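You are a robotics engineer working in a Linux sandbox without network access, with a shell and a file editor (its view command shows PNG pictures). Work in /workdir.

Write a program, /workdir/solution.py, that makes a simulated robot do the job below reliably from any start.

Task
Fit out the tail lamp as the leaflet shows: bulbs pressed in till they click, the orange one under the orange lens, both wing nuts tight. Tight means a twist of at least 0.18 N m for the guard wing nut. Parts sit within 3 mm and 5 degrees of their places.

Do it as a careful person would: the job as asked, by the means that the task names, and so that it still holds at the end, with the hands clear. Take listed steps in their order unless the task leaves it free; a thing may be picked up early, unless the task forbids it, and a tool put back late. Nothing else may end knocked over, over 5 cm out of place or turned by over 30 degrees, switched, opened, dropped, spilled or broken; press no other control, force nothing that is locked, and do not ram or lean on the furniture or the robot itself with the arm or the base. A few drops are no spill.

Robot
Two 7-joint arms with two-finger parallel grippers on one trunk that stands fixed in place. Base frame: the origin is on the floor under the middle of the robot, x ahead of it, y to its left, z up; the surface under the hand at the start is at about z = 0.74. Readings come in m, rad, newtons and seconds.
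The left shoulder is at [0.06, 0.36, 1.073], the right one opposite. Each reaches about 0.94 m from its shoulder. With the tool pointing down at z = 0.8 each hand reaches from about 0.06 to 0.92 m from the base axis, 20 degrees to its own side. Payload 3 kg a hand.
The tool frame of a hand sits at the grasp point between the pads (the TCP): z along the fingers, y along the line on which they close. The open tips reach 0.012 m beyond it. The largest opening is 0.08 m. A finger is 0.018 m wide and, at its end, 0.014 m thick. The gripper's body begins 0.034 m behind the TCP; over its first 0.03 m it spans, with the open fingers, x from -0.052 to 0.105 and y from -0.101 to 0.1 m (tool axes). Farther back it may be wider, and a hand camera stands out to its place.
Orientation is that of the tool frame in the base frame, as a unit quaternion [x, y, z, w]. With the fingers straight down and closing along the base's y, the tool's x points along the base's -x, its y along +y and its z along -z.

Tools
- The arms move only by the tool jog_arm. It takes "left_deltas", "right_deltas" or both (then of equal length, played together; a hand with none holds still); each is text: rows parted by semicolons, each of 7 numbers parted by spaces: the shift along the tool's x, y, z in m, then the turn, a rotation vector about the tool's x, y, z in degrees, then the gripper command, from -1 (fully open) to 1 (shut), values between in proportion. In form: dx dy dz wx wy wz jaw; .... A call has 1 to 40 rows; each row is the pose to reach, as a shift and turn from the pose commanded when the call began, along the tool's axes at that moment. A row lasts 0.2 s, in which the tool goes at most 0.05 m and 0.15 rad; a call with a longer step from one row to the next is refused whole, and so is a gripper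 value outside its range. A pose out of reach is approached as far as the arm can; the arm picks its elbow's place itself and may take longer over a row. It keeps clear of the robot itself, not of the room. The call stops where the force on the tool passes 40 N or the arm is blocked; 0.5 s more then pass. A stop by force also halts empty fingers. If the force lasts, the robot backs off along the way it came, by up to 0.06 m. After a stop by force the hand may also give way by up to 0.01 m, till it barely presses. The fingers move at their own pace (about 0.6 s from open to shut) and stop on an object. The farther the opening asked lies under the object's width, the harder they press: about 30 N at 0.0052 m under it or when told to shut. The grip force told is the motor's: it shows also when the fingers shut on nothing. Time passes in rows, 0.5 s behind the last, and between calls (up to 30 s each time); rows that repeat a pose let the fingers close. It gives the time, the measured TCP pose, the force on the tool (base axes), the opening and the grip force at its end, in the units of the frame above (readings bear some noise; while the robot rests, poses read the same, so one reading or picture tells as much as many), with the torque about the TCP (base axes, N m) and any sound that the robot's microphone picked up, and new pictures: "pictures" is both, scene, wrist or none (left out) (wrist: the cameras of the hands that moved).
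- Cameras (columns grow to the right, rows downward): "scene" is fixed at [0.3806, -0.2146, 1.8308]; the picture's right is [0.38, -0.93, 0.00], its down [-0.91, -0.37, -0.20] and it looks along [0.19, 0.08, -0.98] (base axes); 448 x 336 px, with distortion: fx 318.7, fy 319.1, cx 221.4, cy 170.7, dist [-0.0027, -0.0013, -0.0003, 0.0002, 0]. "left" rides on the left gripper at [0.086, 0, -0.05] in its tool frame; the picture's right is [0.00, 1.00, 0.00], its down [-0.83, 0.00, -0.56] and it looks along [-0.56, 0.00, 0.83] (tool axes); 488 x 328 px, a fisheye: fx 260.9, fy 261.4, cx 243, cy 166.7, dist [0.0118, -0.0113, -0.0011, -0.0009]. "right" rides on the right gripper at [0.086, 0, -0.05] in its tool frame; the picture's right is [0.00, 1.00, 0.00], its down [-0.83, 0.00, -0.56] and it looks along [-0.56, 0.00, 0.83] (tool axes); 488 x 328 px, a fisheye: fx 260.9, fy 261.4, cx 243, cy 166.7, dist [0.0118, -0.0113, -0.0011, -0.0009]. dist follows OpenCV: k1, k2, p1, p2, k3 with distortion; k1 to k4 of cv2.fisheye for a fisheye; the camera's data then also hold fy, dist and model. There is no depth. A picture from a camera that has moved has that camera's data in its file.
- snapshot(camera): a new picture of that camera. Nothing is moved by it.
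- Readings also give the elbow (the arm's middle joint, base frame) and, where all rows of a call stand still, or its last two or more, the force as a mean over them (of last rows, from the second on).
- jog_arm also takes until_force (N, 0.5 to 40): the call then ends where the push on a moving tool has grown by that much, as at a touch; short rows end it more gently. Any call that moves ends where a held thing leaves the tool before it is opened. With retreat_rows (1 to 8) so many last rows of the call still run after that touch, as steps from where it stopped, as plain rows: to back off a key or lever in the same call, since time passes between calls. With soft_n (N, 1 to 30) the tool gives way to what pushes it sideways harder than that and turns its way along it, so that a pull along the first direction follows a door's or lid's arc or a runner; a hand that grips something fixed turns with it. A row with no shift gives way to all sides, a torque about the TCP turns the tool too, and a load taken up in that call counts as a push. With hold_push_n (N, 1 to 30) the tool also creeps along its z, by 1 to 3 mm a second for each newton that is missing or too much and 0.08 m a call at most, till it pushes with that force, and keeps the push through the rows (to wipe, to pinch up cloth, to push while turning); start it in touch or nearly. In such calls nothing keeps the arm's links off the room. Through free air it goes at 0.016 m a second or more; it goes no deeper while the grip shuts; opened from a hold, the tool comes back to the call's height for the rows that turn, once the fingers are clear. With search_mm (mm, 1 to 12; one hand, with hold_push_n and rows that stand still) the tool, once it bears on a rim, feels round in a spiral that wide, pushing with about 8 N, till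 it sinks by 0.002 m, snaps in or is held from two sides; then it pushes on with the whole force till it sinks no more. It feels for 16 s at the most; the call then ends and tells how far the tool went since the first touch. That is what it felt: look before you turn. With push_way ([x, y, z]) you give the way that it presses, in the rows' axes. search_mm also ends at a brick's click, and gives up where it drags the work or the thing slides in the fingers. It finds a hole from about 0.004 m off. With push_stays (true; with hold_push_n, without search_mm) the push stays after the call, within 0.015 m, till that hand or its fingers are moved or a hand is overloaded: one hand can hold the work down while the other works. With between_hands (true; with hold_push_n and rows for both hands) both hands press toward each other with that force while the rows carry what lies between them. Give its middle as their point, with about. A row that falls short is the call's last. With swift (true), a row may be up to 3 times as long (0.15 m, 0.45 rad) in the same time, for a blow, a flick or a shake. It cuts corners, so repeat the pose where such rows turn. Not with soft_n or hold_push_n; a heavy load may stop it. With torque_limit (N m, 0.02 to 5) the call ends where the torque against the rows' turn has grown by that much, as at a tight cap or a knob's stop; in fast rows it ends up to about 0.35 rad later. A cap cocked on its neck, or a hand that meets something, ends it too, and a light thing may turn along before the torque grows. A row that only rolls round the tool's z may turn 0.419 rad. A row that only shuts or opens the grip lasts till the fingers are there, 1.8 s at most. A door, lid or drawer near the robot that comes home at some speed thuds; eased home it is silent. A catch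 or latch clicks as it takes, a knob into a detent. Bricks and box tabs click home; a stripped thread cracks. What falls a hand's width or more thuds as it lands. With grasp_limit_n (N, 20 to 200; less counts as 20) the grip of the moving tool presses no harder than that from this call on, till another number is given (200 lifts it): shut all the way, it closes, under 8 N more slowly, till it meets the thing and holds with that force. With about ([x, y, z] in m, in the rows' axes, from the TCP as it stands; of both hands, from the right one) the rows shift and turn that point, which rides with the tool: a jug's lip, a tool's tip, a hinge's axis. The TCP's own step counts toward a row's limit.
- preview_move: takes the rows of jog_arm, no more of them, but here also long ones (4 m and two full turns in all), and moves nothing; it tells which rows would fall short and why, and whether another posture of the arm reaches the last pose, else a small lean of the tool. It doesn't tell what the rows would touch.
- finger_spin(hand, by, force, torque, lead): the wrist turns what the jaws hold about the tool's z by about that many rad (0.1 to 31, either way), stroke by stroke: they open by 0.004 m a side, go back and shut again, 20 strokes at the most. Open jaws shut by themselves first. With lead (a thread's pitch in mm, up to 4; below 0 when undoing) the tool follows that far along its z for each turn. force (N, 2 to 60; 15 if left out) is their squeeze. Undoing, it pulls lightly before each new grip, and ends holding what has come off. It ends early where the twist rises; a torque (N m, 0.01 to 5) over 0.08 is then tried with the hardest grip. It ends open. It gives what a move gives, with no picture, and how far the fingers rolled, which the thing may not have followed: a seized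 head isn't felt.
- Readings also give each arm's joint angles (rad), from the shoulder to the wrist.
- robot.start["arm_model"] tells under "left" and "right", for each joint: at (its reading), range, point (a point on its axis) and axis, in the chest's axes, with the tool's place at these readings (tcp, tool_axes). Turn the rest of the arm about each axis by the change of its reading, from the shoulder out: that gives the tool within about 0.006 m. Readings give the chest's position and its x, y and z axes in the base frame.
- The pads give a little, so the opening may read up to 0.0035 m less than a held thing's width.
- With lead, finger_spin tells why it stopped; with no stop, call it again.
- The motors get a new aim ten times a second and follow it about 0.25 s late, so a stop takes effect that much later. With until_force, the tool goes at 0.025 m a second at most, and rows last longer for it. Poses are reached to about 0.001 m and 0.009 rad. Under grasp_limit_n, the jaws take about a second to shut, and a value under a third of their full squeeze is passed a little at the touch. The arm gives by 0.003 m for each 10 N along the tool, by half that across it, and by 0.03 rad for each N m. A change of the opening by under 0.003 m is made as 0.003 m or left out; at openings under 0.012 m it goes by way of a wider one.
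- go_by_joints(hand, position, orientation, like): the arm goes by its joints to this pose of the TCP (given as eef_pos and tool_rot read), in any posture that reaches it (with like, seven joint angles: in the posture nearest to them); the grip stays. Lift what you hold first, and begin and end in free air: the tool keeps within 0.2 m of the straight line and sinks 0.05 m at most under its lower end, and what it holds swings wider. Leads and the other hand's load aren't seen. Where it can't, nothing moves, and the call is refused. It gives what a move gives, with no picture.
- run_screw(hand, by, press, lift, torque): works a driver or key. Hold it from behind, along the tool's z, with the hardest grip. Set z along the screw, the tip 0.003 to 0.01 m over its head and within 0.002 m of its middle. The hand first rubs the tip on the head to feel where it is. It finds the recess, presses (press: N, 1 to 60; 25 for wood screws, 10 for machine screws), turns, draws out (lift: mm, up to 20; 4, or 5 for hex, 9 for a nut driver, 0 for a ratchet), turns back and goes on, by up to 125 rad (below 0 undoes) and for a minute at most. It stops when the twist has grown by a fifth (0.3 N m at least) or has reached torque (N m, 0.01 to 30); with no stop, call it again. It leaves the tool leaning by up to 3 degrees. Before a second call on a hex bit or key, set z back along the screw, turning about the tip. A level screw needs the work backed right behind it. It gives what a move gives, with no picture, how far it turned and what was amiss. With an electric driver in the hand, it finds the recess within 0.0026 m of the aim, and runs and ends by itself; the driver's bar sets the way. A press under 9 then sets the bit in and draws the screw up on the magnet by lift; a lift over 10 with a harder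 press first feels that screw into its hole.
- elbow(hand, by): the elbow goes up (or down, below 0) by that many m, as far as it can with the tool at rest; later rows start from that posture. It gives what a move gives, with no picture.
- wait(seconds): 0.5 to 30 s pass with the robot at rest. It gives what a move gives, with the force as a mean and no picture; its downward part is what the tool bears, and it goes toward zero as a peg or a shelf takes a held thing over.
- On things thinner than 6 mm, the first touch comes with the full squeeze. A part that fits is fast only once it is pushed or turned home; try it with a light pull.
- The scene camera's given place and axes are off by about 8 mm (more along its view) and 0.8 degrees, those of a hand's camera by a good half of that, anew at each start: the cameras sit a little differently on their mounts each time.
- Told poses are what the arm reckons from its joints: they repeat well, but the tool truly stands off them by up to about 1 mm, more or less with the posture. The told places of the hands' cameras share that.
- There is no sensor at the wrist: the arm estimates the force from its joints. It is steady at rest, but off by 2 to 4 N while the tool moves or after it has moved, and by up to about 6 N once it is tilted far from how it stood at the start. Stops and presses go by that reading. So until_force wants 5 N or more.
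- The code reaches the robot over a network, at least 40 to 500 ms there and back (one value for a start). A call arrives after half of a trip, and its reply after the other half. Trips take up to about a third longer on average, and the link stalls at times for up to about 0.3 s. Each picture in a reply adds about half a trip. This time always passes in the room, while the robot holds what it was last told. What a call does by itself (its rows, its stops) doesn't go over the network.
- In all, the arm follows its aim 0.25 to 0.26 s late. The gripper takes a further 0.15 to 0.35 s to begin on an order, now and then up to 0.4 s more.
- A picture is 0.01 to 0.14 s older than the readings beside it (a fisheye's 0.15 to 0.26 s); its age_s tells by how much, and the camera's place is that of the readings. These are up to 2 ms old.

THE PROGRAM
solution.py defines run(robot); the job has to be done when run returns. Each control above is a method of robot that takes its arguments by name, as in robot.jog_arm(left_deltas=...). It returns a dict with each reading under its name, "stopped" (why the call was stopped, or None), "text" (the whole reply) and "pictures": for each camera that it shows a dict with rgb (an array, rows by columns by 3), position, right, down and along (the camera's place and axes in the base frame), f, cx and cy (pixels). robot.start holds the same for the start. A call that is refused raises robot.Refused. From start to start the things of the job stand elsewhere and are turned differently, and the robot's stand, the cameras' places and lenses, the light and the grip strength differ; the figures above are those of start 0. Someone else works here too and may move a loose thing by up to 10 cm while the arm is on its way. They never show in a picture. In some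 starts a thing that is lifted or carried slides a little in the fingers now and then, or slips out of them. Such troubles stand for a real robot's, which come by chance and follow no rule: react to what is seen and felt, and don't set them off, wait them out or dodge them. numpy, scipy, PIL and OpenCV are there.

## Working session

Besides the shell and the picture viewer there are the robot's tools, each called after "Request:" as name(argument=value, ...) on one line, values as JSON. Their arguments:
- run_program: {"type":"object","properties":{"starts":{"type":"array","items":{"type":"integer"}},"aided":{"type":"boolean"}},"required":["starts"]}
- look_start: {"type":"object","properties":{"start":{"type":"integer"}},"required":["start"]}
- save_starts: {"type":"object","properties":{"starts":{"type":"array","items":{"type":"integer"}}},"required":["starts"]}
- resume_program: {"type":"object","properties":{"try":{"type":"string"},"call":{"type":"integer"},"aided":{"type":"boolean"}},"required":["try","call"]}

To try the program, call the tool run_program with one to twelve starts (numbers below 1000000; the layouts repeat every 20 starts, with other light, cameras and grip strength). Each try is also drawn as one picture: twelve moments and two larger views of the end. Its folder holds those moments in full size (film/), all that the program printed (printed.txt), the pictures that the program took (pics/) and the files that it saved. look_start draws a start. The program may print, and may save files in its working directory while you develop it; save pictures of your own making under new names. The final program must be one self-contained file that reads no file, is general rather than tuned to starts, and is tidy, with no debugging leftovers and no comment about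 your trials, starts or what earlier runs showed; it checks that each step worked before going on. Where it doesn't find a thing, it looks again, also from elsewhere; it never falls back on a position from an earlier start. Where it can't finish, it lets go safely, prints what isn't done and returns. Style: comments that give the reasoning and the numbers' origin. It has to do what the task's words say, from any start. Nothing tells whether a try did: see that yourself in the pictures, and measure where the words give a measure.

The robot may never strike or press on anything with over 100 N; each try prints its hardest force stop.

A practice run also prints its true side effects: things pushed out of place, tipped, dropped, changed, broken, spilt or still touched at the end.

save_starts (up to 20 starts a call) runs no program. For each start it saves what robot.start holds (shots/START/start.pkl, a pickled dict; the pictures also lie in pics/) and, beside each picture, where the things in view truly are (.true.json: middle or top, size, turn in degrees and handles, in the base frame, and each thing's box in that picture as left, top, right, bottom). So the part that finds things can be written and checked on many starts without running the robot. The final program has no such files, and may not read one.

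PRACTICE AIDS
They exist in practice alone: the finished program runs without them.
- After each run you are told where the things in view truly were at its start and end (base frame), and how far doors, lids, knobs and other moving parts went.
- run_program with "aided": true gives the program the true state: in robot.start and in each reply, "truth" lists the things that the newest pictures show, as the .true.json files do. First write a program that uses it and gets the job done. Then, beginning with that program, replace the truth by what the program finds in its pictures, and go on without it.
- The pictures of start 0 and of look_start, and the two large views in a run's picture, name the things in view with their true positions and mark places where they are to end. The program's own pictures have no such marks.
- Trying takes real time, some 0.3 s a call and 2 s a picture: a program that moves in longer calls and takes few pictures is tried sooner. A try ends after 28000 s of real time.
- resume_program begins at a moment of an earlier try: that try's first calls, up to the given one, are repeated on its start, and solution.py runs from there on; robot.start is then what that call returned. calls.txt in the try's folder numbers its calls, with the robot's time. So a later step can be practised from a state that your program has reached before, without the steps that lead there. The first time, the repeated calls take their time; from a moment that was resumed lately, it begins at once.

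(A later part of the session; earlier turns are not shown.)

```bash
cd /workdir && cat src/d_lamp.py src/e_bench.py src/f_grasps.py
```

```text
# ------------------------------------------------------------------------------------------------
# Finding the lamp, and with it the true seat of each hand camera
# ------------------------------------------------------------------------------------------------

TABLE_Z, BOARD_Z, HOUSING_Z = 0.740, 0.752, 0.790
SOCKET_Z = 0.7736  # top of the four pale socket discs, 22 mm across


@dataclass
class Lamp:
    """The lamp's frame, with its origin on the floor under the middle of the socket row."""
    middle: np.ndarray
    yaw: float

    @property
    def axes(self):
        return turn(Z, self.yaw)

    def at(self, x, y, z):
        return at_height(self.middle, 0) + self.axes @ [x, y, z]

    def place(self, blocks):
        return [b.placed(self.at(0, 0, 0), self.axes) for b in blocks]


def find_socket_row(view):
    """The lamp, roughly: four pale discs in a row, each in a black well. None if not seen."""
    points = grid(np.array([0.6, 0.0, SOCKET_Z]), 0.24, 0.42, 2 * MM)
    seen = view.sample(np.ones(view.rgb.shape[:2], np.float32), points) > 0.99
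    light = np.log(view.sample(view.rgb.mean(2), points) + 8)
    radius = np.hypot(*np.mgrid[-12:13, -12:13]) * 2 * MM
    disc, well = radius <= 10 * MM, (radius >= 19 * MM) & (radius <= 24 * MM)
    brightest_well = cv2.dilate(light, well.astype(np.uint8))
    contrast = cv2.filter2D(light, -1, disc / disc.sum()) - brightest_well
    contrast = cv2.dilate(np.clip(contrast, 0, 0.5) * seen, np.ones((3, 3), np.uint8))
    best = (0.0, None, None)
    for yaw in range(-30, 31):
        total = sum(np.roll(contrast, np.round(-y * way(yaw + 90)[:2] / (2 * MM)).astype(int), (0, 1))
                    for y in SOCKET_YS)
        total = cv2.GaussianBlur(total, (0, 0), 1.0)
        if total.max() > best[0]:
            best = (total.max(), points[np.unravel_index(total.argmax(), total.shape)], yaw)
    return Lamp(*best[1:]) if best[0] > 1.6 else None


def socket_pixel(view, guess):
    """Where the socket disc near the guess shows in the picture; None unless it is seen whole."""
    step = 0.25 * MM
    for half in (0.028, 0.018):
        points = grid(guess, half, half, step)
        grey = view.sample(view.rgb.mean(2), points)
        pale = grey > (np.percentile(grey, 92) + np.percentile(grey, 30)) / 2
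        outlines = cv2.findContours(pale.astype(np.uint8), cv2.RETR_EXTERNAL, cv2.CHAIN_APPROX_NONE)[0]
        discs = []
        for outline in outlines:
            radius = cv2.minEnclosingCircle(outline)[1]
            if 9 * MM < radius * step < 14 * MM and cv2.contourArea(outline) > 0.88 * np.pi * radius ** 2:
                discs.append(cv2.moments(outline))
        if len(discs) != 1:
            return None
        guess = points[0, 0] + np.array([discs[0]["m01"], discs[0]["m10"], 0]) / discs[0]["m00"] * step
    return view.pixels(guess)


def calibrate(views, rough):
    """Fits a camera's mount and the lamp's place to the socket discs, as seen from several sides.

    The mount's told place is off by millimetres, while the fits of this job leave about one.
    """
    seen = [(view, y, socket_pixel(view, rough.at(0, y, SOCKET_Z))) for view in views for y in SOCKET_YS]
    seen = [s for s in seen if s[2] is not None]

    def misses(q):
        for view in views:
            view.calibrate(q[:6], view.dark_grey)
        errors = [view.pixels(at_height(q[6:8], SOCKET_Z) + y * way(q[8] + 90)) - uv for view, y, uv in seen]
        return np.concatenate(errors + [q[:3] / 0.025, q[3:6] / 0.05])  # a weak pull to the told mount

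    fit = least_squares(misses, np.r_[np.zeros(6), rough.middle[:2], rough.yaw], x_scale=[MM] * 8 + [0.1],
                        loss="soft_l1", f_scale=0.4)
    if len(seen) < 2 * len(views) or np.median(np.abs(misses(fit.x))) > 0.5:
        raise Trouble("the sockets were not seen well enough to place the camera")
    return fit.x[:6], Lamp(at_height(fit.x[6:8], SOCKET_Z), fit.x[8])


def housing_colour(views, lamp):
    """The mean colour of the housing's top between the wells, without its glints."""
    strips = np.concatenate([grid(lamp.at(0, y, HOUSING_Z), 0.03, 0.006, 2 * MM) for y in (-0.084, 0, 0.084)])
    colours = np.concatenate([view.sample(view.rgb, strips).reshape(-1, 3) for view in views])
    colours = colours[colours.min(1) > 1]
    return colours[colours[:, 1] <= np.percentile(colours[:, 1], 80)].mean(0)


# ------------------------------------------------------------------------------------------------
# The bench: what is fixed round the lamp, and where the parts were last seen
# ------------------------------------------------------------------------------------------------

# Blocks in the lamp's frame (x away from the robot, y to its left, z from the floor).
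TABLE = block((-330, 430), (-575, 575), (600, 740))
WALL = block((-900, 900), (-700, -575), (600, 2000))
BOARD = block((-58.5, 260), (-398, 398), (740, 752))
HOUSING = block((-45, 45), (-191, 191), (752, 790), 12)
LABEL_STRIP = block((-57, 46), (-193, 193), (752, 755))
GROMMET = block((-9, 9), (185, 204), (755, 780))
STUDS = [block((-3, 3), (y - 3, y + 3), (790, 812), 3) for y in (STUD_Y / MM, -STUD_Y / MM)]
HOLDERS = [block((x - 9, x + 9), (y - 14, y + 14), (752, 764)) for x in (-13, 46.5) for y in (249.5, 309)]
PEGS = [block((119, 124), (y - 2.5, y + 2.5), (752, 760), 2.5) for y in (249, 314)]
LEAFLET = block((-2, 60), (-240, 240), (0, 310)).placed(np.array([0.283, 0, TABLE_Z]), turn(Y, 30))

# Where each kind belongs: its places along the lamp, as the leaflet shows them, and the height of its middle.
SEATS = {ORANGE_BULB: (SOCKET_YS[:1], 0.787), CLEAR_BULB: (SOCKET_YS[1:], 0.787), BOWL: (SOCKET_YS, 0.773),
         ORANGE_LENS: (SOCKET_YS[:1], 0.801), RED_LENS: (SOCKET_YS[1:3], 0.801), WHITE_LENS: (SOCKET_YS[3:], 0.801),
         GUARD: ((0,), 0.814), NUT: ((STUD_Y, -STUD_Y), 0.807)}

GOOD_MATCH = 0.5  # right fits come to 0.6 to 0.95, wrong ones to under 0.45
MAP_STEP = 2.5 * MM  # of the maps in which parts are searched


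class Bench:
    def __init__(self, lamp):
        self.lamp = lamp
        self.loose, self.fitted = [], []
        self.ground = lamp.place([TABLE, BOARD])
        self.fixed = lamp.place([*HOLDERS, *PEGS, WALL, LEAFLET])

    def surface(self, points):
        """The height of the table or the board under these points."""
        return np.where(self.ground[1].distance(np.asarray(points) * [1, 1, 0] + Z * 0.746) < 0, BOARD_Z, TABLE_Z)

    def on_lamp(self, part):
        return self.lamp.place([HOUSING])[0].distance(at_height(part.centre, 0.77)) < 0

    def off_wall(self, point):
        """The nearest point at which a hand can turn freely; its camera stands out by 0.113 m."""
        wall = self.fixed[-2]
        return point + wall.axes[:, 1] * max(0.14 - wall.distance(point), 0)

    def lamp_blocks(self):
        return self.lamp.place([HOUSING, LABEL_STRIP, GROMMET, *STUDS]) + [b for p in self.fitted for b in p.blocks]

    def obstacles(self, but=()):
        return self.fixed + self.lamp_blocks() + [b for p in self.loose if p not in but for b in p.blocks]

    def missing(self, kind):
        return kind.count - sum(p.kind is kind for p in self.loose + self.fitted)

    def free_seats(self, kind):
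        """The parts of this kind that are still to be fitted, as they are to sit. The sockets' slots run along the lamp."""
        ys, z = SEATS[kind]
        seats = [Part(kind, self.lamp.at(0, y, z), self.lamp.axes @ turn(Z, 90 if kind in BULBS else 0)) for y in ys]
        return [seat for seat in seats
                if not any(p.kind is kind and level_distance(p.centre, seat.centre) < 0.02 for p in self.fitted)]

    def seat(self, kind):
        return self.free_seats(kind)[0]

    def follow_lamp(self, views):
        """The lamp stands loose. Its outline tells its place to 3 mm, so only a farther move is taken for real."""
        views = [view.without([b.grown(2 * MM) for p in self.fitted for b in p.blocks]) for view in views]
        was = Part(LAMP_BODY, at_height(self.lamp.middle, HOUSING_Z), self.lamp.axes)
        now = refine(was, views, (0.02, 0.02, 1e-5, 0.001, 0.001, 10))
        if now.match > GOOD_MATCH and np.linalg.norm(now.corners - was.corners, axis=1).max() > 3.5 * MM:
            self.fitted = [p.within(was.centre, was.axes).placed(now.centre, now.axes) for p in self.fitted]
            self.lamp = Lamp(now.centre, bearing(now.axes[:, 0]))

    def update(self, views, middle, half):
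        """Brings what is known of the loose parts up to date, in a square round this point.

        What isn't found on the bench is looked for on the lamp, where it may have fallen.
        """
        beside = [view.without([b.grown(2 * MM) for b in self.lamp_blocks() + self.fixed[-1:]]) for view in views]
        near = [p for p in self.loose
                if np.abs(p.centre - middle)[:2].max() < half and best_views(p, views if self.on_lamp(p) else beside)]
        self.loose = [p for p in self.loose if p not in near]
        for part in self.loose:
            cover(part, views + beside)
        bench = grid(at_height(middle, 0), min(half + 0.1, 0.32), half + 0.1, MAP_STEP)
        bench[..., 2] = self.surface(bench)
        for kind in KINDS:
            for part in near:
                if part.kind is kind:
                    self.admit(part, views if self.on_lamp(part) else beside)
            self.admit_missing(kind, self.guesses(kind, beside, bench), beside)
        top = grid(at_height(self.lamp.middle, HOUSING_Z), 0.08, 0.23, MAP_STEP)
        for kind in KINDS:
            if self.missing(kind):
                guesses = chain([self.seat(kind)], self.guesses(kind, views, top))
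                self.admit_missing(kind, filter(self.on_lamp, guesses), views)
        for seat in self.free_seats(BOWL):
            if self.missing(BOWL) and bowl_shows(seat, best_views(seat, views)):
                self.fitted.append(seat)

    def admit_missing(self, kind, guesses, views):
        while self.missing(kind) and (guess := next(guesses, None)):
            self.admit(guess, views)

    def admit(self, guess, views):
        """Fits the guess to the pictures, and keeps it if it matches and can lie there."""
        clear = best_views(guess, views)
        if not clear or guess.filled(clear) < -0.7:
            return
        part = settle(guess, clear)
        seen = part.match > GOOD_MATCH and part.filled(views) > part.kind.least_fill and best_views(part, clear)
        if seen and self.can_lie(part):
            cover(part, views)
            self.loose.append(self.rested(part, unit(part.centre - np.mean([v.place for v in clear], 0))))

    def can_lie(self, part):
        """Whether there is room for a loose part in this pose. What has sunk into a well can't be taken up."""
        if self.on_lamp(part):
            twins = [p for p in self.fitted + self.loose if p.kind is part.kind or {p.kind, part.kind} == set(BULBS)]
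            alone = all(np.linalg.norm(p.centre - part.centre) > 0.015 for p in twins)
            return alone and HOUSING_Z < part.centre[2] < HOUSING_Z + 0.06
        lies = TABLE_Z - 0.008 < part.hull[:, 2].min() < BOARD_Z + 0.02
        return lies and distances(part.skin, self.obstacles(), 0.01).min() > -0.007

    def rested(self, part, sight):
        """Pictures tell distance and tilt least well, so a part that nearly lies flat is laid flat."""
        axes, off = part.axes, wrap(part.tilt, 90)
        if abs(off) < 7:
            axes = turn(np.cross(axes[:, 2], Z), off) @ axes
        gap = distances(Part(part.kind, part.centre, axes).hull, self.ground, 0.01).min()
        return Part(part.kind, part.centre - sight / sight[2] * gap * (gap < 0.004), axes, part.match)

    def guesses(self, kind, views, points):
        """Likely poses of this kind on a lattice: where its shape from above best fits a map of its colour."""
        shown = kind.rests[0][1] + np.vstack([corners for corners, _ in kind.pieces])[:, 2].mean() * kind.rests[0][0][2, 2]
        colour = np.array([view.sample(view.likeness(kind.colour), points + Z * shown) for view in views])
        evidence = colour.sum(0) / np.maximum(1, (colour != 0).sum(0)).astype(np.float32)
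        evidence *= self.ground[0].distance(points * [1, 1, 0] + 0.67 * Z) < -0.02  # what lies beyond the table is pale too
        poses = [(turn(Z, yaw) @ axes, height) for axes, height in kind.rests for yaw in kind.yaws]
        reach = int(max(np.linalg.norm(corners, axis=1).max() for corners, _ in kind.pieces) / MAP_STEP) + 4
        scores = []
        for axes, _ in poses:
            shape = Part(kind, np.zeros(3), axes).draw((2 * reach + 1,) * 2, lambda p: p[:, 1::-1] / MAP_STEP + reach)
            rim = cv2.dilate(shape, np.ones((7, 7), np.uint8)) - cv2.dilate(shape, np.ones((3, 3), np.uint8))
            template = 0.7 * shape / shape.sum() - 0.3 * rim / rim.sum()
            scores.append(cv2.filter2D(evidence, -1, template, borderType=cv2.BORDER_CONSTANT))
        score, which = np.max(scores, 0), np.argmax(scores, 0)
        for _ in range(12):
            cell = np.unravel_index(score.argmax(), score.shape)
            if score[cell] < 0.0:
                return
            axes, height = poses[which[cell]]
            yield Part(kind, points[cell] + Z * height, axes)
            score[np.linalg.norm(points - points[cell], axis=-1) < 0.6 * reach * MAP_STEP] = -1


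def best_views(part, views):
    """The two nearest views that show most of the part."""
    enough = 0.45 if part.kind is GUARD else 0.7
    clear = [view for view in views if part.visible(view) > enough]
    return sorted(clear, key=lambda view: np.linalg.norm(view.place - part.centre))[:2]


def bowl_shows(seat, views):
    """The far wall of an empty well is under half as light as the housing, that of a bowl about twice as light."""
    lights = []
    for view in views:
        wall = seat.centre + np.array([[0.024 * way(bearing(seat.centre - view.place) + b) + 0.006 * Z
                                        for b in range(-80, 81, 10)]])
        lights.extend(view.sample(view.rgb[..., 1], wall)[view.sample(1 - view.hidden, wall) > 0] / view.dark_grey[1])
    return len(lights) > 8 and np.median(lights) > 1.25


def cover(part, views):
    """Hides a part that is accounted for, so that it isn't taken for something else."""
    for view in views:
        if part.visible(view) > 0:
            view.hidden |= cv2.dilate(part.silhouette(view), np.ones((3, 3), np.uint8))


# ------------------------------------------------------------------------------------------------
# Grasps: the ways to take each kind of part, and the room that the hand needs for them
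# ------------------------------------------------------------------------------------------------

@dataclass(eq=False)
class Grasp:
    tcp: np.ndarray
    axes: np.ndarray
    opening: float  # on the way in and out
    width: float  # that the jaws read when shut on the part
    cost: float = 0.0
    slack: float = 2.5 * MM  # by how much that reading may be off
    feel: float = 0.0  # how much deeper the fingers may go, to rest on what is under them
    attitude: np.ndarray = None  # how the hand is to lean when it lays the part down, if not as it took it

    @property
    def pose(self):
        return self.tcp, self.axes

    def backed_off(self, distance):
        return self.tcp - distance * self.axes[:, 2], self.axes


def round_grasps(part, direct):
    """Across a bowl or lens. The fingertips reach 14 mm under a bowl's rim, and stay 4 mm over a lens's flange."""
    rise, width = (0.009, 0.057) if part.kind is BOWL else (0.008, 0.056)
    ups = [part.axes[:, 2]] if direct else [part.axes[:, 2], Z]
    for up, yaw, lean in product(ups, range(0, 360, 15), (0, 8) if direct else (0, 12, 24)):
        axes = frame(way(yaw), -up) @ turn(Y, -lean)
        for opening, extra in ((0.070, 0), (0.064, 1)):
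            yield Grasp(part.at((rise + lean / 10 * MM) * Z), axes, opening, width, lean / 4 + extra)


def bulb_grasps(part, direct):
    """A direct grasp takes the collar's end, camera toward the blade, and leaves the dome to the other hand."""
    dome = part.axes[:, 2]
    level = unit(at_height(dome, 0))
    ways = [(frame(-dome, -Z + dome * dome[2]), (-6, -9))]
    if not direct:
        ways = [(frame(side * level, -Z), (-9, -3, 3, 9, 15)) for side in (1, -1)]
    for axes, alongs in ways:
        for along, roll, rise, opening in product(alongs, (0, 12, -12, 24, -24), (4, 6, 8), (28, 25)):
            rolled = axes @ turn(X, roll)
            cost = abs(roll) / 8 + (rise - 4) / 4 + (28 - opening) / 3 + abs(along - (-6 if direct else 3)) / 6
            yield Grasp(part.centre + (along * dome - rise * rolled[:, 2]) * MM, rolled, opening * MM, 0.019, cost)
    if direct:
        return
    for side, aside in product((90, -90), (0, 3, -3)):
        axes = frame(turn(Z, side) @ level, -Z)  # end to end, for a bulb that lies against something
        yield Grasp(part.centre + (aside * axes[:, 0] + 5 * Z) * MM, axes, 0.054, 0.045, 6 + abs(aside) / 3, 5 * MM)
    # A bulb wedged between things is pinched by the very tips, which hold till 3 mm over its axis.
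    for side, along, roll, rise in product((1, -1), (-6, 3, 9), (0, 12, -12), (13, 15.5)):
        axes = frame(side * dome, -Z + dome * dome[2]) @ turn(X, roll)
        cost = 4 + abs(roll) / 8 + (rise - 13) + abs(along - 3) / 6
        yield Grasp(part.centre + (along * dome - rise * axes[:, 2]) * MM, axes, 0.026, 0.018, cost, 3.5 * MM, 3 * MM)


def guard_grasps(part, direct):
    """By the middle of its bar, 14 by 6 mm. A leaning hand reaches farther, but lets the guard rock."""
    for side, lean, rise in product((1, -1), (0,) if direct else range(10, 40, 3), (-2, 4)):
        outward = unit(part.axes[:, 0] * part.axes[0, 0])
        axes = turn(np.cross(outward, Z), lean) @ frame(side * np.cross(Z, outward), -Z)
        width = 0.0136 if direct else 0.0155
        yield Grasp(part.at(0.016 * Z) - rise * MM * axes[:, 2], axes, 0.028, width, (lean + rise + 2) / 10)


def standing(nut):
    return nut.tilt < 30


def nut_grasps(part, direct):
    """A standing nut is taken by its body, with the pads along the wings, and goes to its stud.

    A nut on its side is pinched between base and wings, and goes to the other hand; the left wrist
    can only offer it with the wings toward the tool's -y. All other grasps serve to lay it so. Its wings
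    lie only 4 mm high, so the fingertips go down till they touch.
    """
    if standing(part):
        for side in (1, -1):
            yield Grasp(part.centre + 0.004 * Z, frame(side * part.axes[:, 0], -Z), 0.023, 0.0135)
        return
    ground = max(part.hull[:, 2].min(), BOARD_Z if part.centre[2] > BOARD_Z + 3 * MM else TABLE_Z)
    wings = unit(at_height(part.axes[:, 2], 0))

    def reaching(point, axes):
        """The TCP that has the point in line with the fingers, whose lowest edge is 1.5 mm over the ground."""
        height = ground + 1.5 * MM + 0.009 * abs(axes[2, 0]) - FINGERTIP * axes[2, 2]
        return point + axes[:, 2] * (height - point[2]) / axes[2, 2]

    if direct:
        for lean in (0, 9, -9, 18, -18):
            axes = frame(np.cross(wings, Z), -Z) @ turn(Y, lean)
            if abs(part.tilt - 90) < 12 and abs(axes[:, 2] @ part.axes[:, 0]) < 0.4:
                cost = abs(abs(lean) - 9) / 12
                yield Grasp(reaching(part.centre - MM * wings, axes), axes, 0.028, 0.0173, cost, 1.5 * MM, 3 * MM)
        return
    if part.tilt > 102 and abs(part.axes[2, 0]) < 0.17:  # on both wing tips: it is tipped onto its side
        for side, lean in product((1, -1), (16, 0)):
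            axes = frame(side * wings, -Z) @ turn(Y, -lean * side)
            attitude = turn(np.cross(wings, Z), part.tilt - 85) @ axes
            yield Grasp(reaching(part.at(0.0023 * Z), axes), axes, 0.040, 0.031, 1 - lean / 16, 3 * MM, 3 * MM, attitude)
    for yaw, lean, aside in product(bearing(wings) + np.arange(0, 360, 15), (0, 8, 16, 24), (0, 5, -5)):
        axes = frame(way(yaw), -Z) @ turn(Y, -lean)
        span = (part.corners - part.centre) @ axes[:, 1]
        middle = part.centre + axes[:, 1] * (span.max() + span.min()) / 2 + aside * MM * way(yaw)
        askew = abs(wrap(yaw - bearing(wings) - 90, 180))
        cost = 4 + lean / 8 + askew / 5 + abs(aside) / 3
        yield Grasp(reaching(middle, axes), axes, round(np.ptp(span) + 0.009, 3), 0.020, cost, 0.014, 3 * MM)


def grasps(part, direct):
    """The direct grasps serve to fit the part; the others only to lay it down in a better place."""
    ways = {CLEAR_BULB: bulb_grasps, ORANGE_BULB: bulb_grasps, GUARD: guard_grasps, NUT: nut_grasps}
    return ways.get(part.kind, round_grasps)(part, direct)


@lru_cache
def hand_skin(opening, width):
    """Points on the hand, with the fingers both open and shut, and the extra room that each needs.

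    The body meets things far harder than the fingers do, so it keeps farther off.
    """
    fingers = np.vstack([b.skin(0.0045) for b in finger_blocks(opening) + finger_blocks(width)])
    body = np.vstack([b.skin(0.012) for b in BODY_BLOCKS])
    return np.vstack([fingers, body]), np.r_[np.zeros(len(fingers)), np.full(len(body), 5 * MM)]


def room(poses, opening, width, obstacles, cap):
    """The gap between the hand and the nearest obstacle in each of the poses."""
    points, extra = hand_skin(opening, width)
    placed = np.array([tcp + points @ axes.T for tcp, axes in poses])
    return np.minimum((distances(placed, obstacles, cap + extra.max()) - extra).min(1), cap)


def ranked(hand, options, obstacles, ground):
    """The grasps that this hand can reach and has room for, as (cost, grasp), the best first."""
    scored, ample = [], 6 * MM
    # Fingers may come close to the ground's top at no cost, but not to the board's edge.
    obstacles = obstacles + [b.placed(-ample * Z, np.eye(3)) for b in ground]
    for g in options:
        if hand.within_reach(*g.pose) and room([g.pose], g.opening, g.width, ground, MM)[0] > 0:
            gap = room([g.pose], g.opening, g.width, obstacles, ample)[0]
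            if gap > 1.2 * MM:
                scored.append((g.cost + ((ample - gap) / (2 * MM)) ** 2 + (hand.wring(*g.pose) / 120) ** 2, g))
    return sorted(scored, key=lambda pair: pair[0])
```

```bash
cd /workdir && cat src/g_worker.py
```

```text
# ------------------------------------------------------------------------------------------------
# Moving about the bench: looking, picking up and laying down
# ------------------------------------------------------------------------------------------------

# Looks at the sockets for calibration: (place along the lamp, distance, yaw, pitch), for the left arm.
CALIBRATION_LOOKS = ((0.11, 0.2, 0, 30), (0.09, 0.17, -90, 5), (-0.08, 0.2, 0, 0), (0, 0.17, 80, 5))
# Looks over the whole bench, from 0.28 m: (x, y in the lamp's frame, pitch).
SURVEY_LOOKS = {"left": ((0, 0.27, 20), (0.14, 0.29, 5), (-0.08, 0.06, 20), (0.15, 0.05, 0)),
                "right": ((0.15, -0.03, 0), (0.12, -0.32, 5), (-0.03, -0.32, 20))}
# Where parts are laid down: behind the lamp, or on the lane in front of the board, which both hands reach with ease.
LANE_X = -0.13
SPOT_XS = (0.125, LANE_X, LANE_X - 0.05, LANE_X - 0.1)


class Worker:
    def __init__(self, robot):
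        self.readings = dict(robot.start)
        self.left, self.right = self.hands = [Hand(robot, self.readings, name) for name in ("left", "right")]
        self.bench, self.calibrated = None, False
        self.rounds = 0  # of troubles so far; looks are varied by it, so that a poor one isn't repeated

    def other(self, hand):
        return self.right if hand is self.left else self.left

    def nearer_hand(self, part):
        return self.left if part.centre[1] > self.left.midline else self.right

    def park(self, hand):
        rest = np.array([0.42, hand.midline + 0.41 * hand.side, 1.0])
        if np.linalg.norm(hand.tcp - rest) > 0.02:
            self.travel(hand, (rest, DOWN), alone=False)

    def travel(self, hand, pose, alone=True):
        """Goes up, across and down. Across is off the wall, and as low as is clear, so that what slips doesn't fall far."""
        if alone:
            self.park(self.other(hand))
        goal, axes = pose
        ends = [self.bench.off_wall(point) if self.bench else point for point in (hand.tcp, goal)]
        obstacles = self.bench.obstacles() + self.bench.ground if self.bench else []
        load = hand.held.skin[::3] if hand.held else np.zeros((1, 3))
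        for floor in (min(hand.tcp[2], goal[2]) if self.bench else 1.0) + np.arange(0, 0.25, 0.015):
            up, over = (at_height(point, max(point[2], floor)) for point in ends)
            joints = hand.posture((over, axes))
            if joints is None:
                raise Trouble(f"the {hand.name} hand can't reach where it is needed")
            swing = [hand.pose_at(q) for q in np.linspace(hand.read("joint angles"), joints, 30)]
            swing = [(tcp + (up - hand.tcp) * (1 - n / 29), rotation) for n, (tcp, rotation) in enumerate(swing)]
            carried = np.array([tcp + load @ rotation.T for tcp, rotation in swing])
            if min(distances(carried, obstacles, 0.02).min(),
                   room(swing, round(hand.width, 2), round(hand.opening, 2), obstacles, 0.02).min()) > 0.018:
                break
        if np.linalg.norm(up - hand.tcp) > MM or (hand.opening > 0 and abs(hand.opening - hand.width) > 0.004):
            hand.move((up, hand.axes))
        hand.swing_to((over, axes), joints)
        if np.linalg.norm(over - goal) > MM:
            hand.move((at_height(goal, over[2]), axes), pose)

    def look(self, hand):
        return hand.look().without([b.grown(0.01) for b in self.other(hand).blocks])

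    def look_at(self, hand, point, distance, yaw, pitch):
        """Where the arm is too short for that look, the hand leans outward."""
        axes = turn(Z, yaw) @ turn(Y, pitch) @ DOWN
        poses = [sighting(point, distance, turn(way(hand.outward(point) - 90), lean) @ axes) for lean in range(0, 50, 10)]
        hand.opening = 0.08
        self.travel(hand, next((pose for pose in poses if hand.within_reach(*pose)), poses[0]))
        return self.look(hand)

    def find_lamp(self):
        """Finds the lamp and calibrates both cameras on it. The right arm's reckoning sets the frame."""
        for x, y in ((0.6, 0), (0.6, -0.15), (0.5, 0.1), (0.7, 0), (0.45, -0.1)):
            first = self.look_at(self.right, np.array([x, y, SOCKET_Z]), 0.32, 0, 15)
            rough = find_socket_row(first)
            if rough:
                break
        else:
            raise Trouble("the lamp was not found")
        self.bench, lamps = Bench(rough), []
        self.left.midline = self.right.midline = rough.middle[1]
        for hand, views in ((self.right, [first]), (self.left, [])):
            hand.bias = np.zeros(3)
            for y, distance, yaw, pitch in CALIBRATION_LOOKS + ((0, 0.3, 0, 15),) * (not views):
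                point = rough.at(0.01 * (self.rounds % 3), y * hand.side, SOCKET_Z)
                views.append(self.look_at(hand, point, distance, yaw * hand.side, pitch))
            hand.mount, lamp = calibrate(views, rough)
            hand.dark_grey = housing_colour(views, lamp)
            lamps.append(lamp)
        self.left.bias = lamps[1].middle - lamps[0].middle
        self.bench, self.calibrated = Bench(lamps[0]), True

    def survey(self):
        """Looks over the whole bench; after troubles, from other places that reach farther out."""
        spread, farther = ((1, 0), (1.25, 0), (1, -0.1), (0.8, 0.03))[self.rounds % 4]
        views = []
        for hand in sorted(self.hands, key=lambda h: abs(h.tcp[1] - h.midline)):
            for x, y, pitch in SURVEY_LOOKS[hand.name]:
                views.append(self.look_at(hand, self.bench.lamp.at(x + farther, y * spread, BOARD_Z), 0.28, 0, pitch))
        self.bench.follow_lamp(views)
        self.bench.update(views, self.bench.lamp.at(0, 0, 0), 0.6)

    def close_views(self, hand, part):
        """Two views from a quarter turn apart, as near and as upright as there is room and reach for."""
        outward, views = hand.outward(part.centre), []
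        sides = sorted((1, -1), key=lambda s: angle_between(hand.axes[:, 0], -way(outward + 45 * s)))
        nearest, spread, swing = (0.2, 0.08, 20) if part.kind is GUARD else (0.15, 0, 45)
        for side in sides:
            yaw = outward + swing * side + (0, -25, 25)[self.rounds % 3]
            point = part.centre + spread * side * unit(part.axes[:, 1] * part.axes[1, 1])
            poses = [sighting(point, nearest + farther, tool(yaw, lean, outward))
                     for farther in (0, 0.03, 0.06, 0.1) for lean in (0, 12, 24, 36)]
            poses = [(self.bench.off_wall(tcp), axes) for tcp, axes in poses]
            gaps = room(poses, 0.08, 0.08, self.bench.obstacles(), 0.02)
            good = [pose for pose, gap in zip(poses, gaps) if gap > 0.016 and hand.within_reach(*pose)]
            if not good:
                raise Trouble(f"the {hand.name} hand can't look at the {part.kind.name}")
            hand.opening = 0.08
            self.travel(hand, good[0])
            views.append(self.look(hand))
        return views

    def inspect(self, hand, part):
        """Looks closely at a part and its neighbours; gives those that were seen anew."""
        before = list(self.bench.loose)
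        self.bench.update(self.close_views(hand, part), part.centre, 0.05)
        return [p for p in self.bench.loose if p not in before and level_distance(p.centre, part.centre) < 0.06]

    def placing(self, hand, held, width):
        """The hand's best pose for setting the held part on its seat; None if it can't.

        A bulb first only meets its socket. The fingers don't fit into the well beside a bowl, so
        that is let go with their tips 2 mm over the housing, when it is round its bulb already.
        """
        seat, options = self.bench.seat(held.kind), []
        overs = (9.6,) if held.kind in BULBS else (22, 24, 26, 29) if held.kind is BOWL else (0,)
        for over, yaw in product(overs, range(0, 360, 15 if held.kind in (BOWL, *LENSES) else 180)):
            axes = turn(Z, yaw) @ seat.axes @ held.axes.T
            tcp = seat.centre + over * MM * Z - axes @ held.centre
            cost = angle_between(axes[:, 0], hand.axes[:, 0]) / 180 + 2 * over
            options.append(Grasp(tcp, axes, round(width + 0.009, 3), round(width, 3), cost))
        return next((g for _, g in ranked(hand, options, self.bench.obstacles(), self.bench.ground)), None)

    def plans(self, parts, hands):
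        """Ways to go on, the best first, as (direct, hand, part, grasp).

        Either a part is taken so that one of these hands can fit it, or it is first moved to a
        better place, or else a neighbour is moved out of its way.
        """
        neighbours = [p for p in self.bench.loose
                      if p not in parts and any(distances(q.skin, p.blocks, 0.05).min() < 0.03 for q in parts)]
        for direct, candidates, takers in ((True, parts, hands), (False, parts, self.hands), (False, neighbours, self.hands)):
            options = []
            for part, hand in product(candidates, takers):
                far_side = max(0, hand.side * (hand.midline - part.centre[1])) / 0.1
                good = ranked(hand, grasps(part, direct), self.bench.obstacles([part]), self.bench.ground)
                options += [(cost + far_side, hand, part, grasp) for cost, grasp in good[:8]]
            for _, hand, part, grasp in sorted(options, key=lambda option: option[0]):
                needs_seat = direct and part.kind not in (*BULBS, NUT)
                if not needs_seat or self.placing(hand, part.within(*grasp.pose), grasp.width):
                    yield direct, hand, part, grasp

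    def fetch(self, kinds, hands, wanted=lambda part: True):
        """Takes up a part so that one of these hands can fit it, and gives that hand.

        What has fallen on the lamp goes first, and else the easiest part, which makes room round the
        others. A hand takes only what its own camera has seen from close by.
        """
        inspected = {}
        for _ in range(16):
            if not any(p.kind in kinds for p in self.bench.loose):
                self.survey()
            parts = [p for p in self.bench.loose if p.kind in kinds and wanted(p)]
            parts = list(filter(self.bench.on_lamp, parts)) or parts
            if not parts:
                raise Trouble(f"no {kinds[0].name} lies as it is needed")
            for direct, hand, part, grasp in self.plans(parts, hands):
                if hand.posture(grasp.pose) is not None:
                    break
            else:
                part = next((p for p in parts if p not in inspected), None)
                if part is None:
                    raise Trouble(f"there is no room to take the {parts[0].kind.name}")
                hand = self.nearer_hand(part)
            if inspected.get(part) is not hand:
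                inspected.update({p: hand for p in self.inspect(hand, part)})
                continue
            self.pick(hand, part, grasp)
            if direct:
                return hand
            self.lay_down(hand, hands[0] if len(hands) == 1 else hand, grasp.attitude)
            inspected = {}
        raise Trouble(f"the {kinds[0].name} could not be brought to lie well")

    def pick(self, hand, part, grasp):
        hand.opening = grasp.opening
        self.travel(hand, grasp.backed_off(0.04))
        hand.home_in(grasp.backed_off(0.04))
        # A last look, since someone may have moved the part while the arm was on its way.
        view = self.look(hand)
        again = refine(part, [view], (0.01, 0.01, 0.001, 3, 3, 20))
        if again.match < 0.35 or across(again.centre - part.centre, part.centre - view.place) > 2.5 * MM:
            self.bench.loose.remove(part)
            raise Trouble(f"the {part.kind.name} is no longer where it was seen")
        short = hand.feel(grasp.backed_off(-grasp.feel), force=7 if grasp.feel else 10) - grasp.feel
        if short > 3 * MM:
            raise Trouble(f"the fingers met something {short / MM:.0f} mm over the {part.kind.name}")
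        hand.shut(part.kind.grip)
        if abs(hand.width - grasp.width) > grasp.slack:
            raise Trouble(f"the grip on the {part.kind.name} reads {hand.width / MM:.1f} mm")
        # The pads have centred and squared the part between them.
        hand.held = part.within(hand.tcp, grasp.axes)
        hand.held.centre[1] = part.within(*grasp.pose).centre[1]
        self.bench.loose.remove(part)
        hand.shift(0.03 * Z)

    def lower(self, hand, pose, beyond=2 * MM, start=0.02):
        """Lowers the held part till it touches; tells how far over the pose that was."""
        tcp, axes = pose
        self.travel(hand, (tcp + start * Z, axes))
        hand.home_in((tcp + start * Z, axes))
        hand.feel((tcp - beyond * Z, axes), slowly=beyond + 4 * MM)
        return hand.tcp[2] - tcp[2]

    def let_go(self, hand, spread=0.009):
        hand.open(min(0.08, hand.width + spread))
        hand.shift(-0.04 * hand.axes[:, 2])

    def free_spots(self, hand, attitude):
        """Poses in which the hand can lay its part down. What falls may bounce 0.15 m, so the table's edge costs."""
        held, width, obstacles = hand.held, round(hand.width, 3), self.bench.obstacles()
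        opening = round(width + 0.01, 3)
        points, extra = hand_skin(opening, width)
        yaws = np.array([90, -90]) - bearing(attitude @ held.axes[:, 1]) if held.kind is GUARD else range(0, 360, 20)
        for axes in (turn(Z, yaw) @ attitude for yaw in yaws):
            hanging = held.placed(np.zeros(3), axes)
            lowest, skin = min(hanging.hull[:, 2].min(), (points @ axes[2] - extra).min()), hanging.skin[::5]
            for x, y in product(SPOT_XS, np.arange(-0.24, 0.33, 0.04)):
                tcp = self.bench.lamp.at(x, y, BOARD_Z if x > 0 else TABLE_Z) - at_height(hanging.centre, lowest)
                if hand.within_reach(tcp, axes) and min(level_distance(tcp, h.shoulder) for h in self.hands) > 0.38:
                    gap = distances(skin + tcp, obstacles, 0.04).min()
                    cost = (0.04 - gap) * 60 + level_distance(tcp, hand.tcp) * 5 + (hand.wring(tcp, axes) / 150) ** 2
                    if gap > 0.015:
                        yield Grasp(tcp, axes, opening, width, cost + 15 * max(-x, 0))

    def lay_down(self, hand, next_hand, attitude=None):
        """Lays the held part on a free spot, if it can so that the next hand has a good grasp of it there."""
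        obstacles = self.bench.obstacles()
        spots = sorted(self.free_spots(hand, hand.axes if attitude is None else attitude), key=lambda spot: spot.cost)

        def handy(spot):
            part = hand.held.placed(*spot.pose)
            first = sorted(list(grasps(part, True)) or grasps(part, False), key=lambda grasp: grasp.cost)[:2]
            return any(cost < first[0].cost + 1.5 for cost, _ in ranked(next_hand, first, obstacles, self.bench.ground))

        for spot in chain(filter(handy, spots), spots):
            if any(cost < spot.cost + 2 for cost, _ in ranked(hand, [spot], obstacles, [])) and hand.posture(spot.pose) is not None:
                self.lower(hand, spot.pose, beyond=MM)
                self.bench.loose.append(hand.held.placed(hand.tcp, hand.axes))
                return self.let_go(hand, 0.01)
        raise Trouble(f"there is no free spot for the {hand.held.kind.name}")
```

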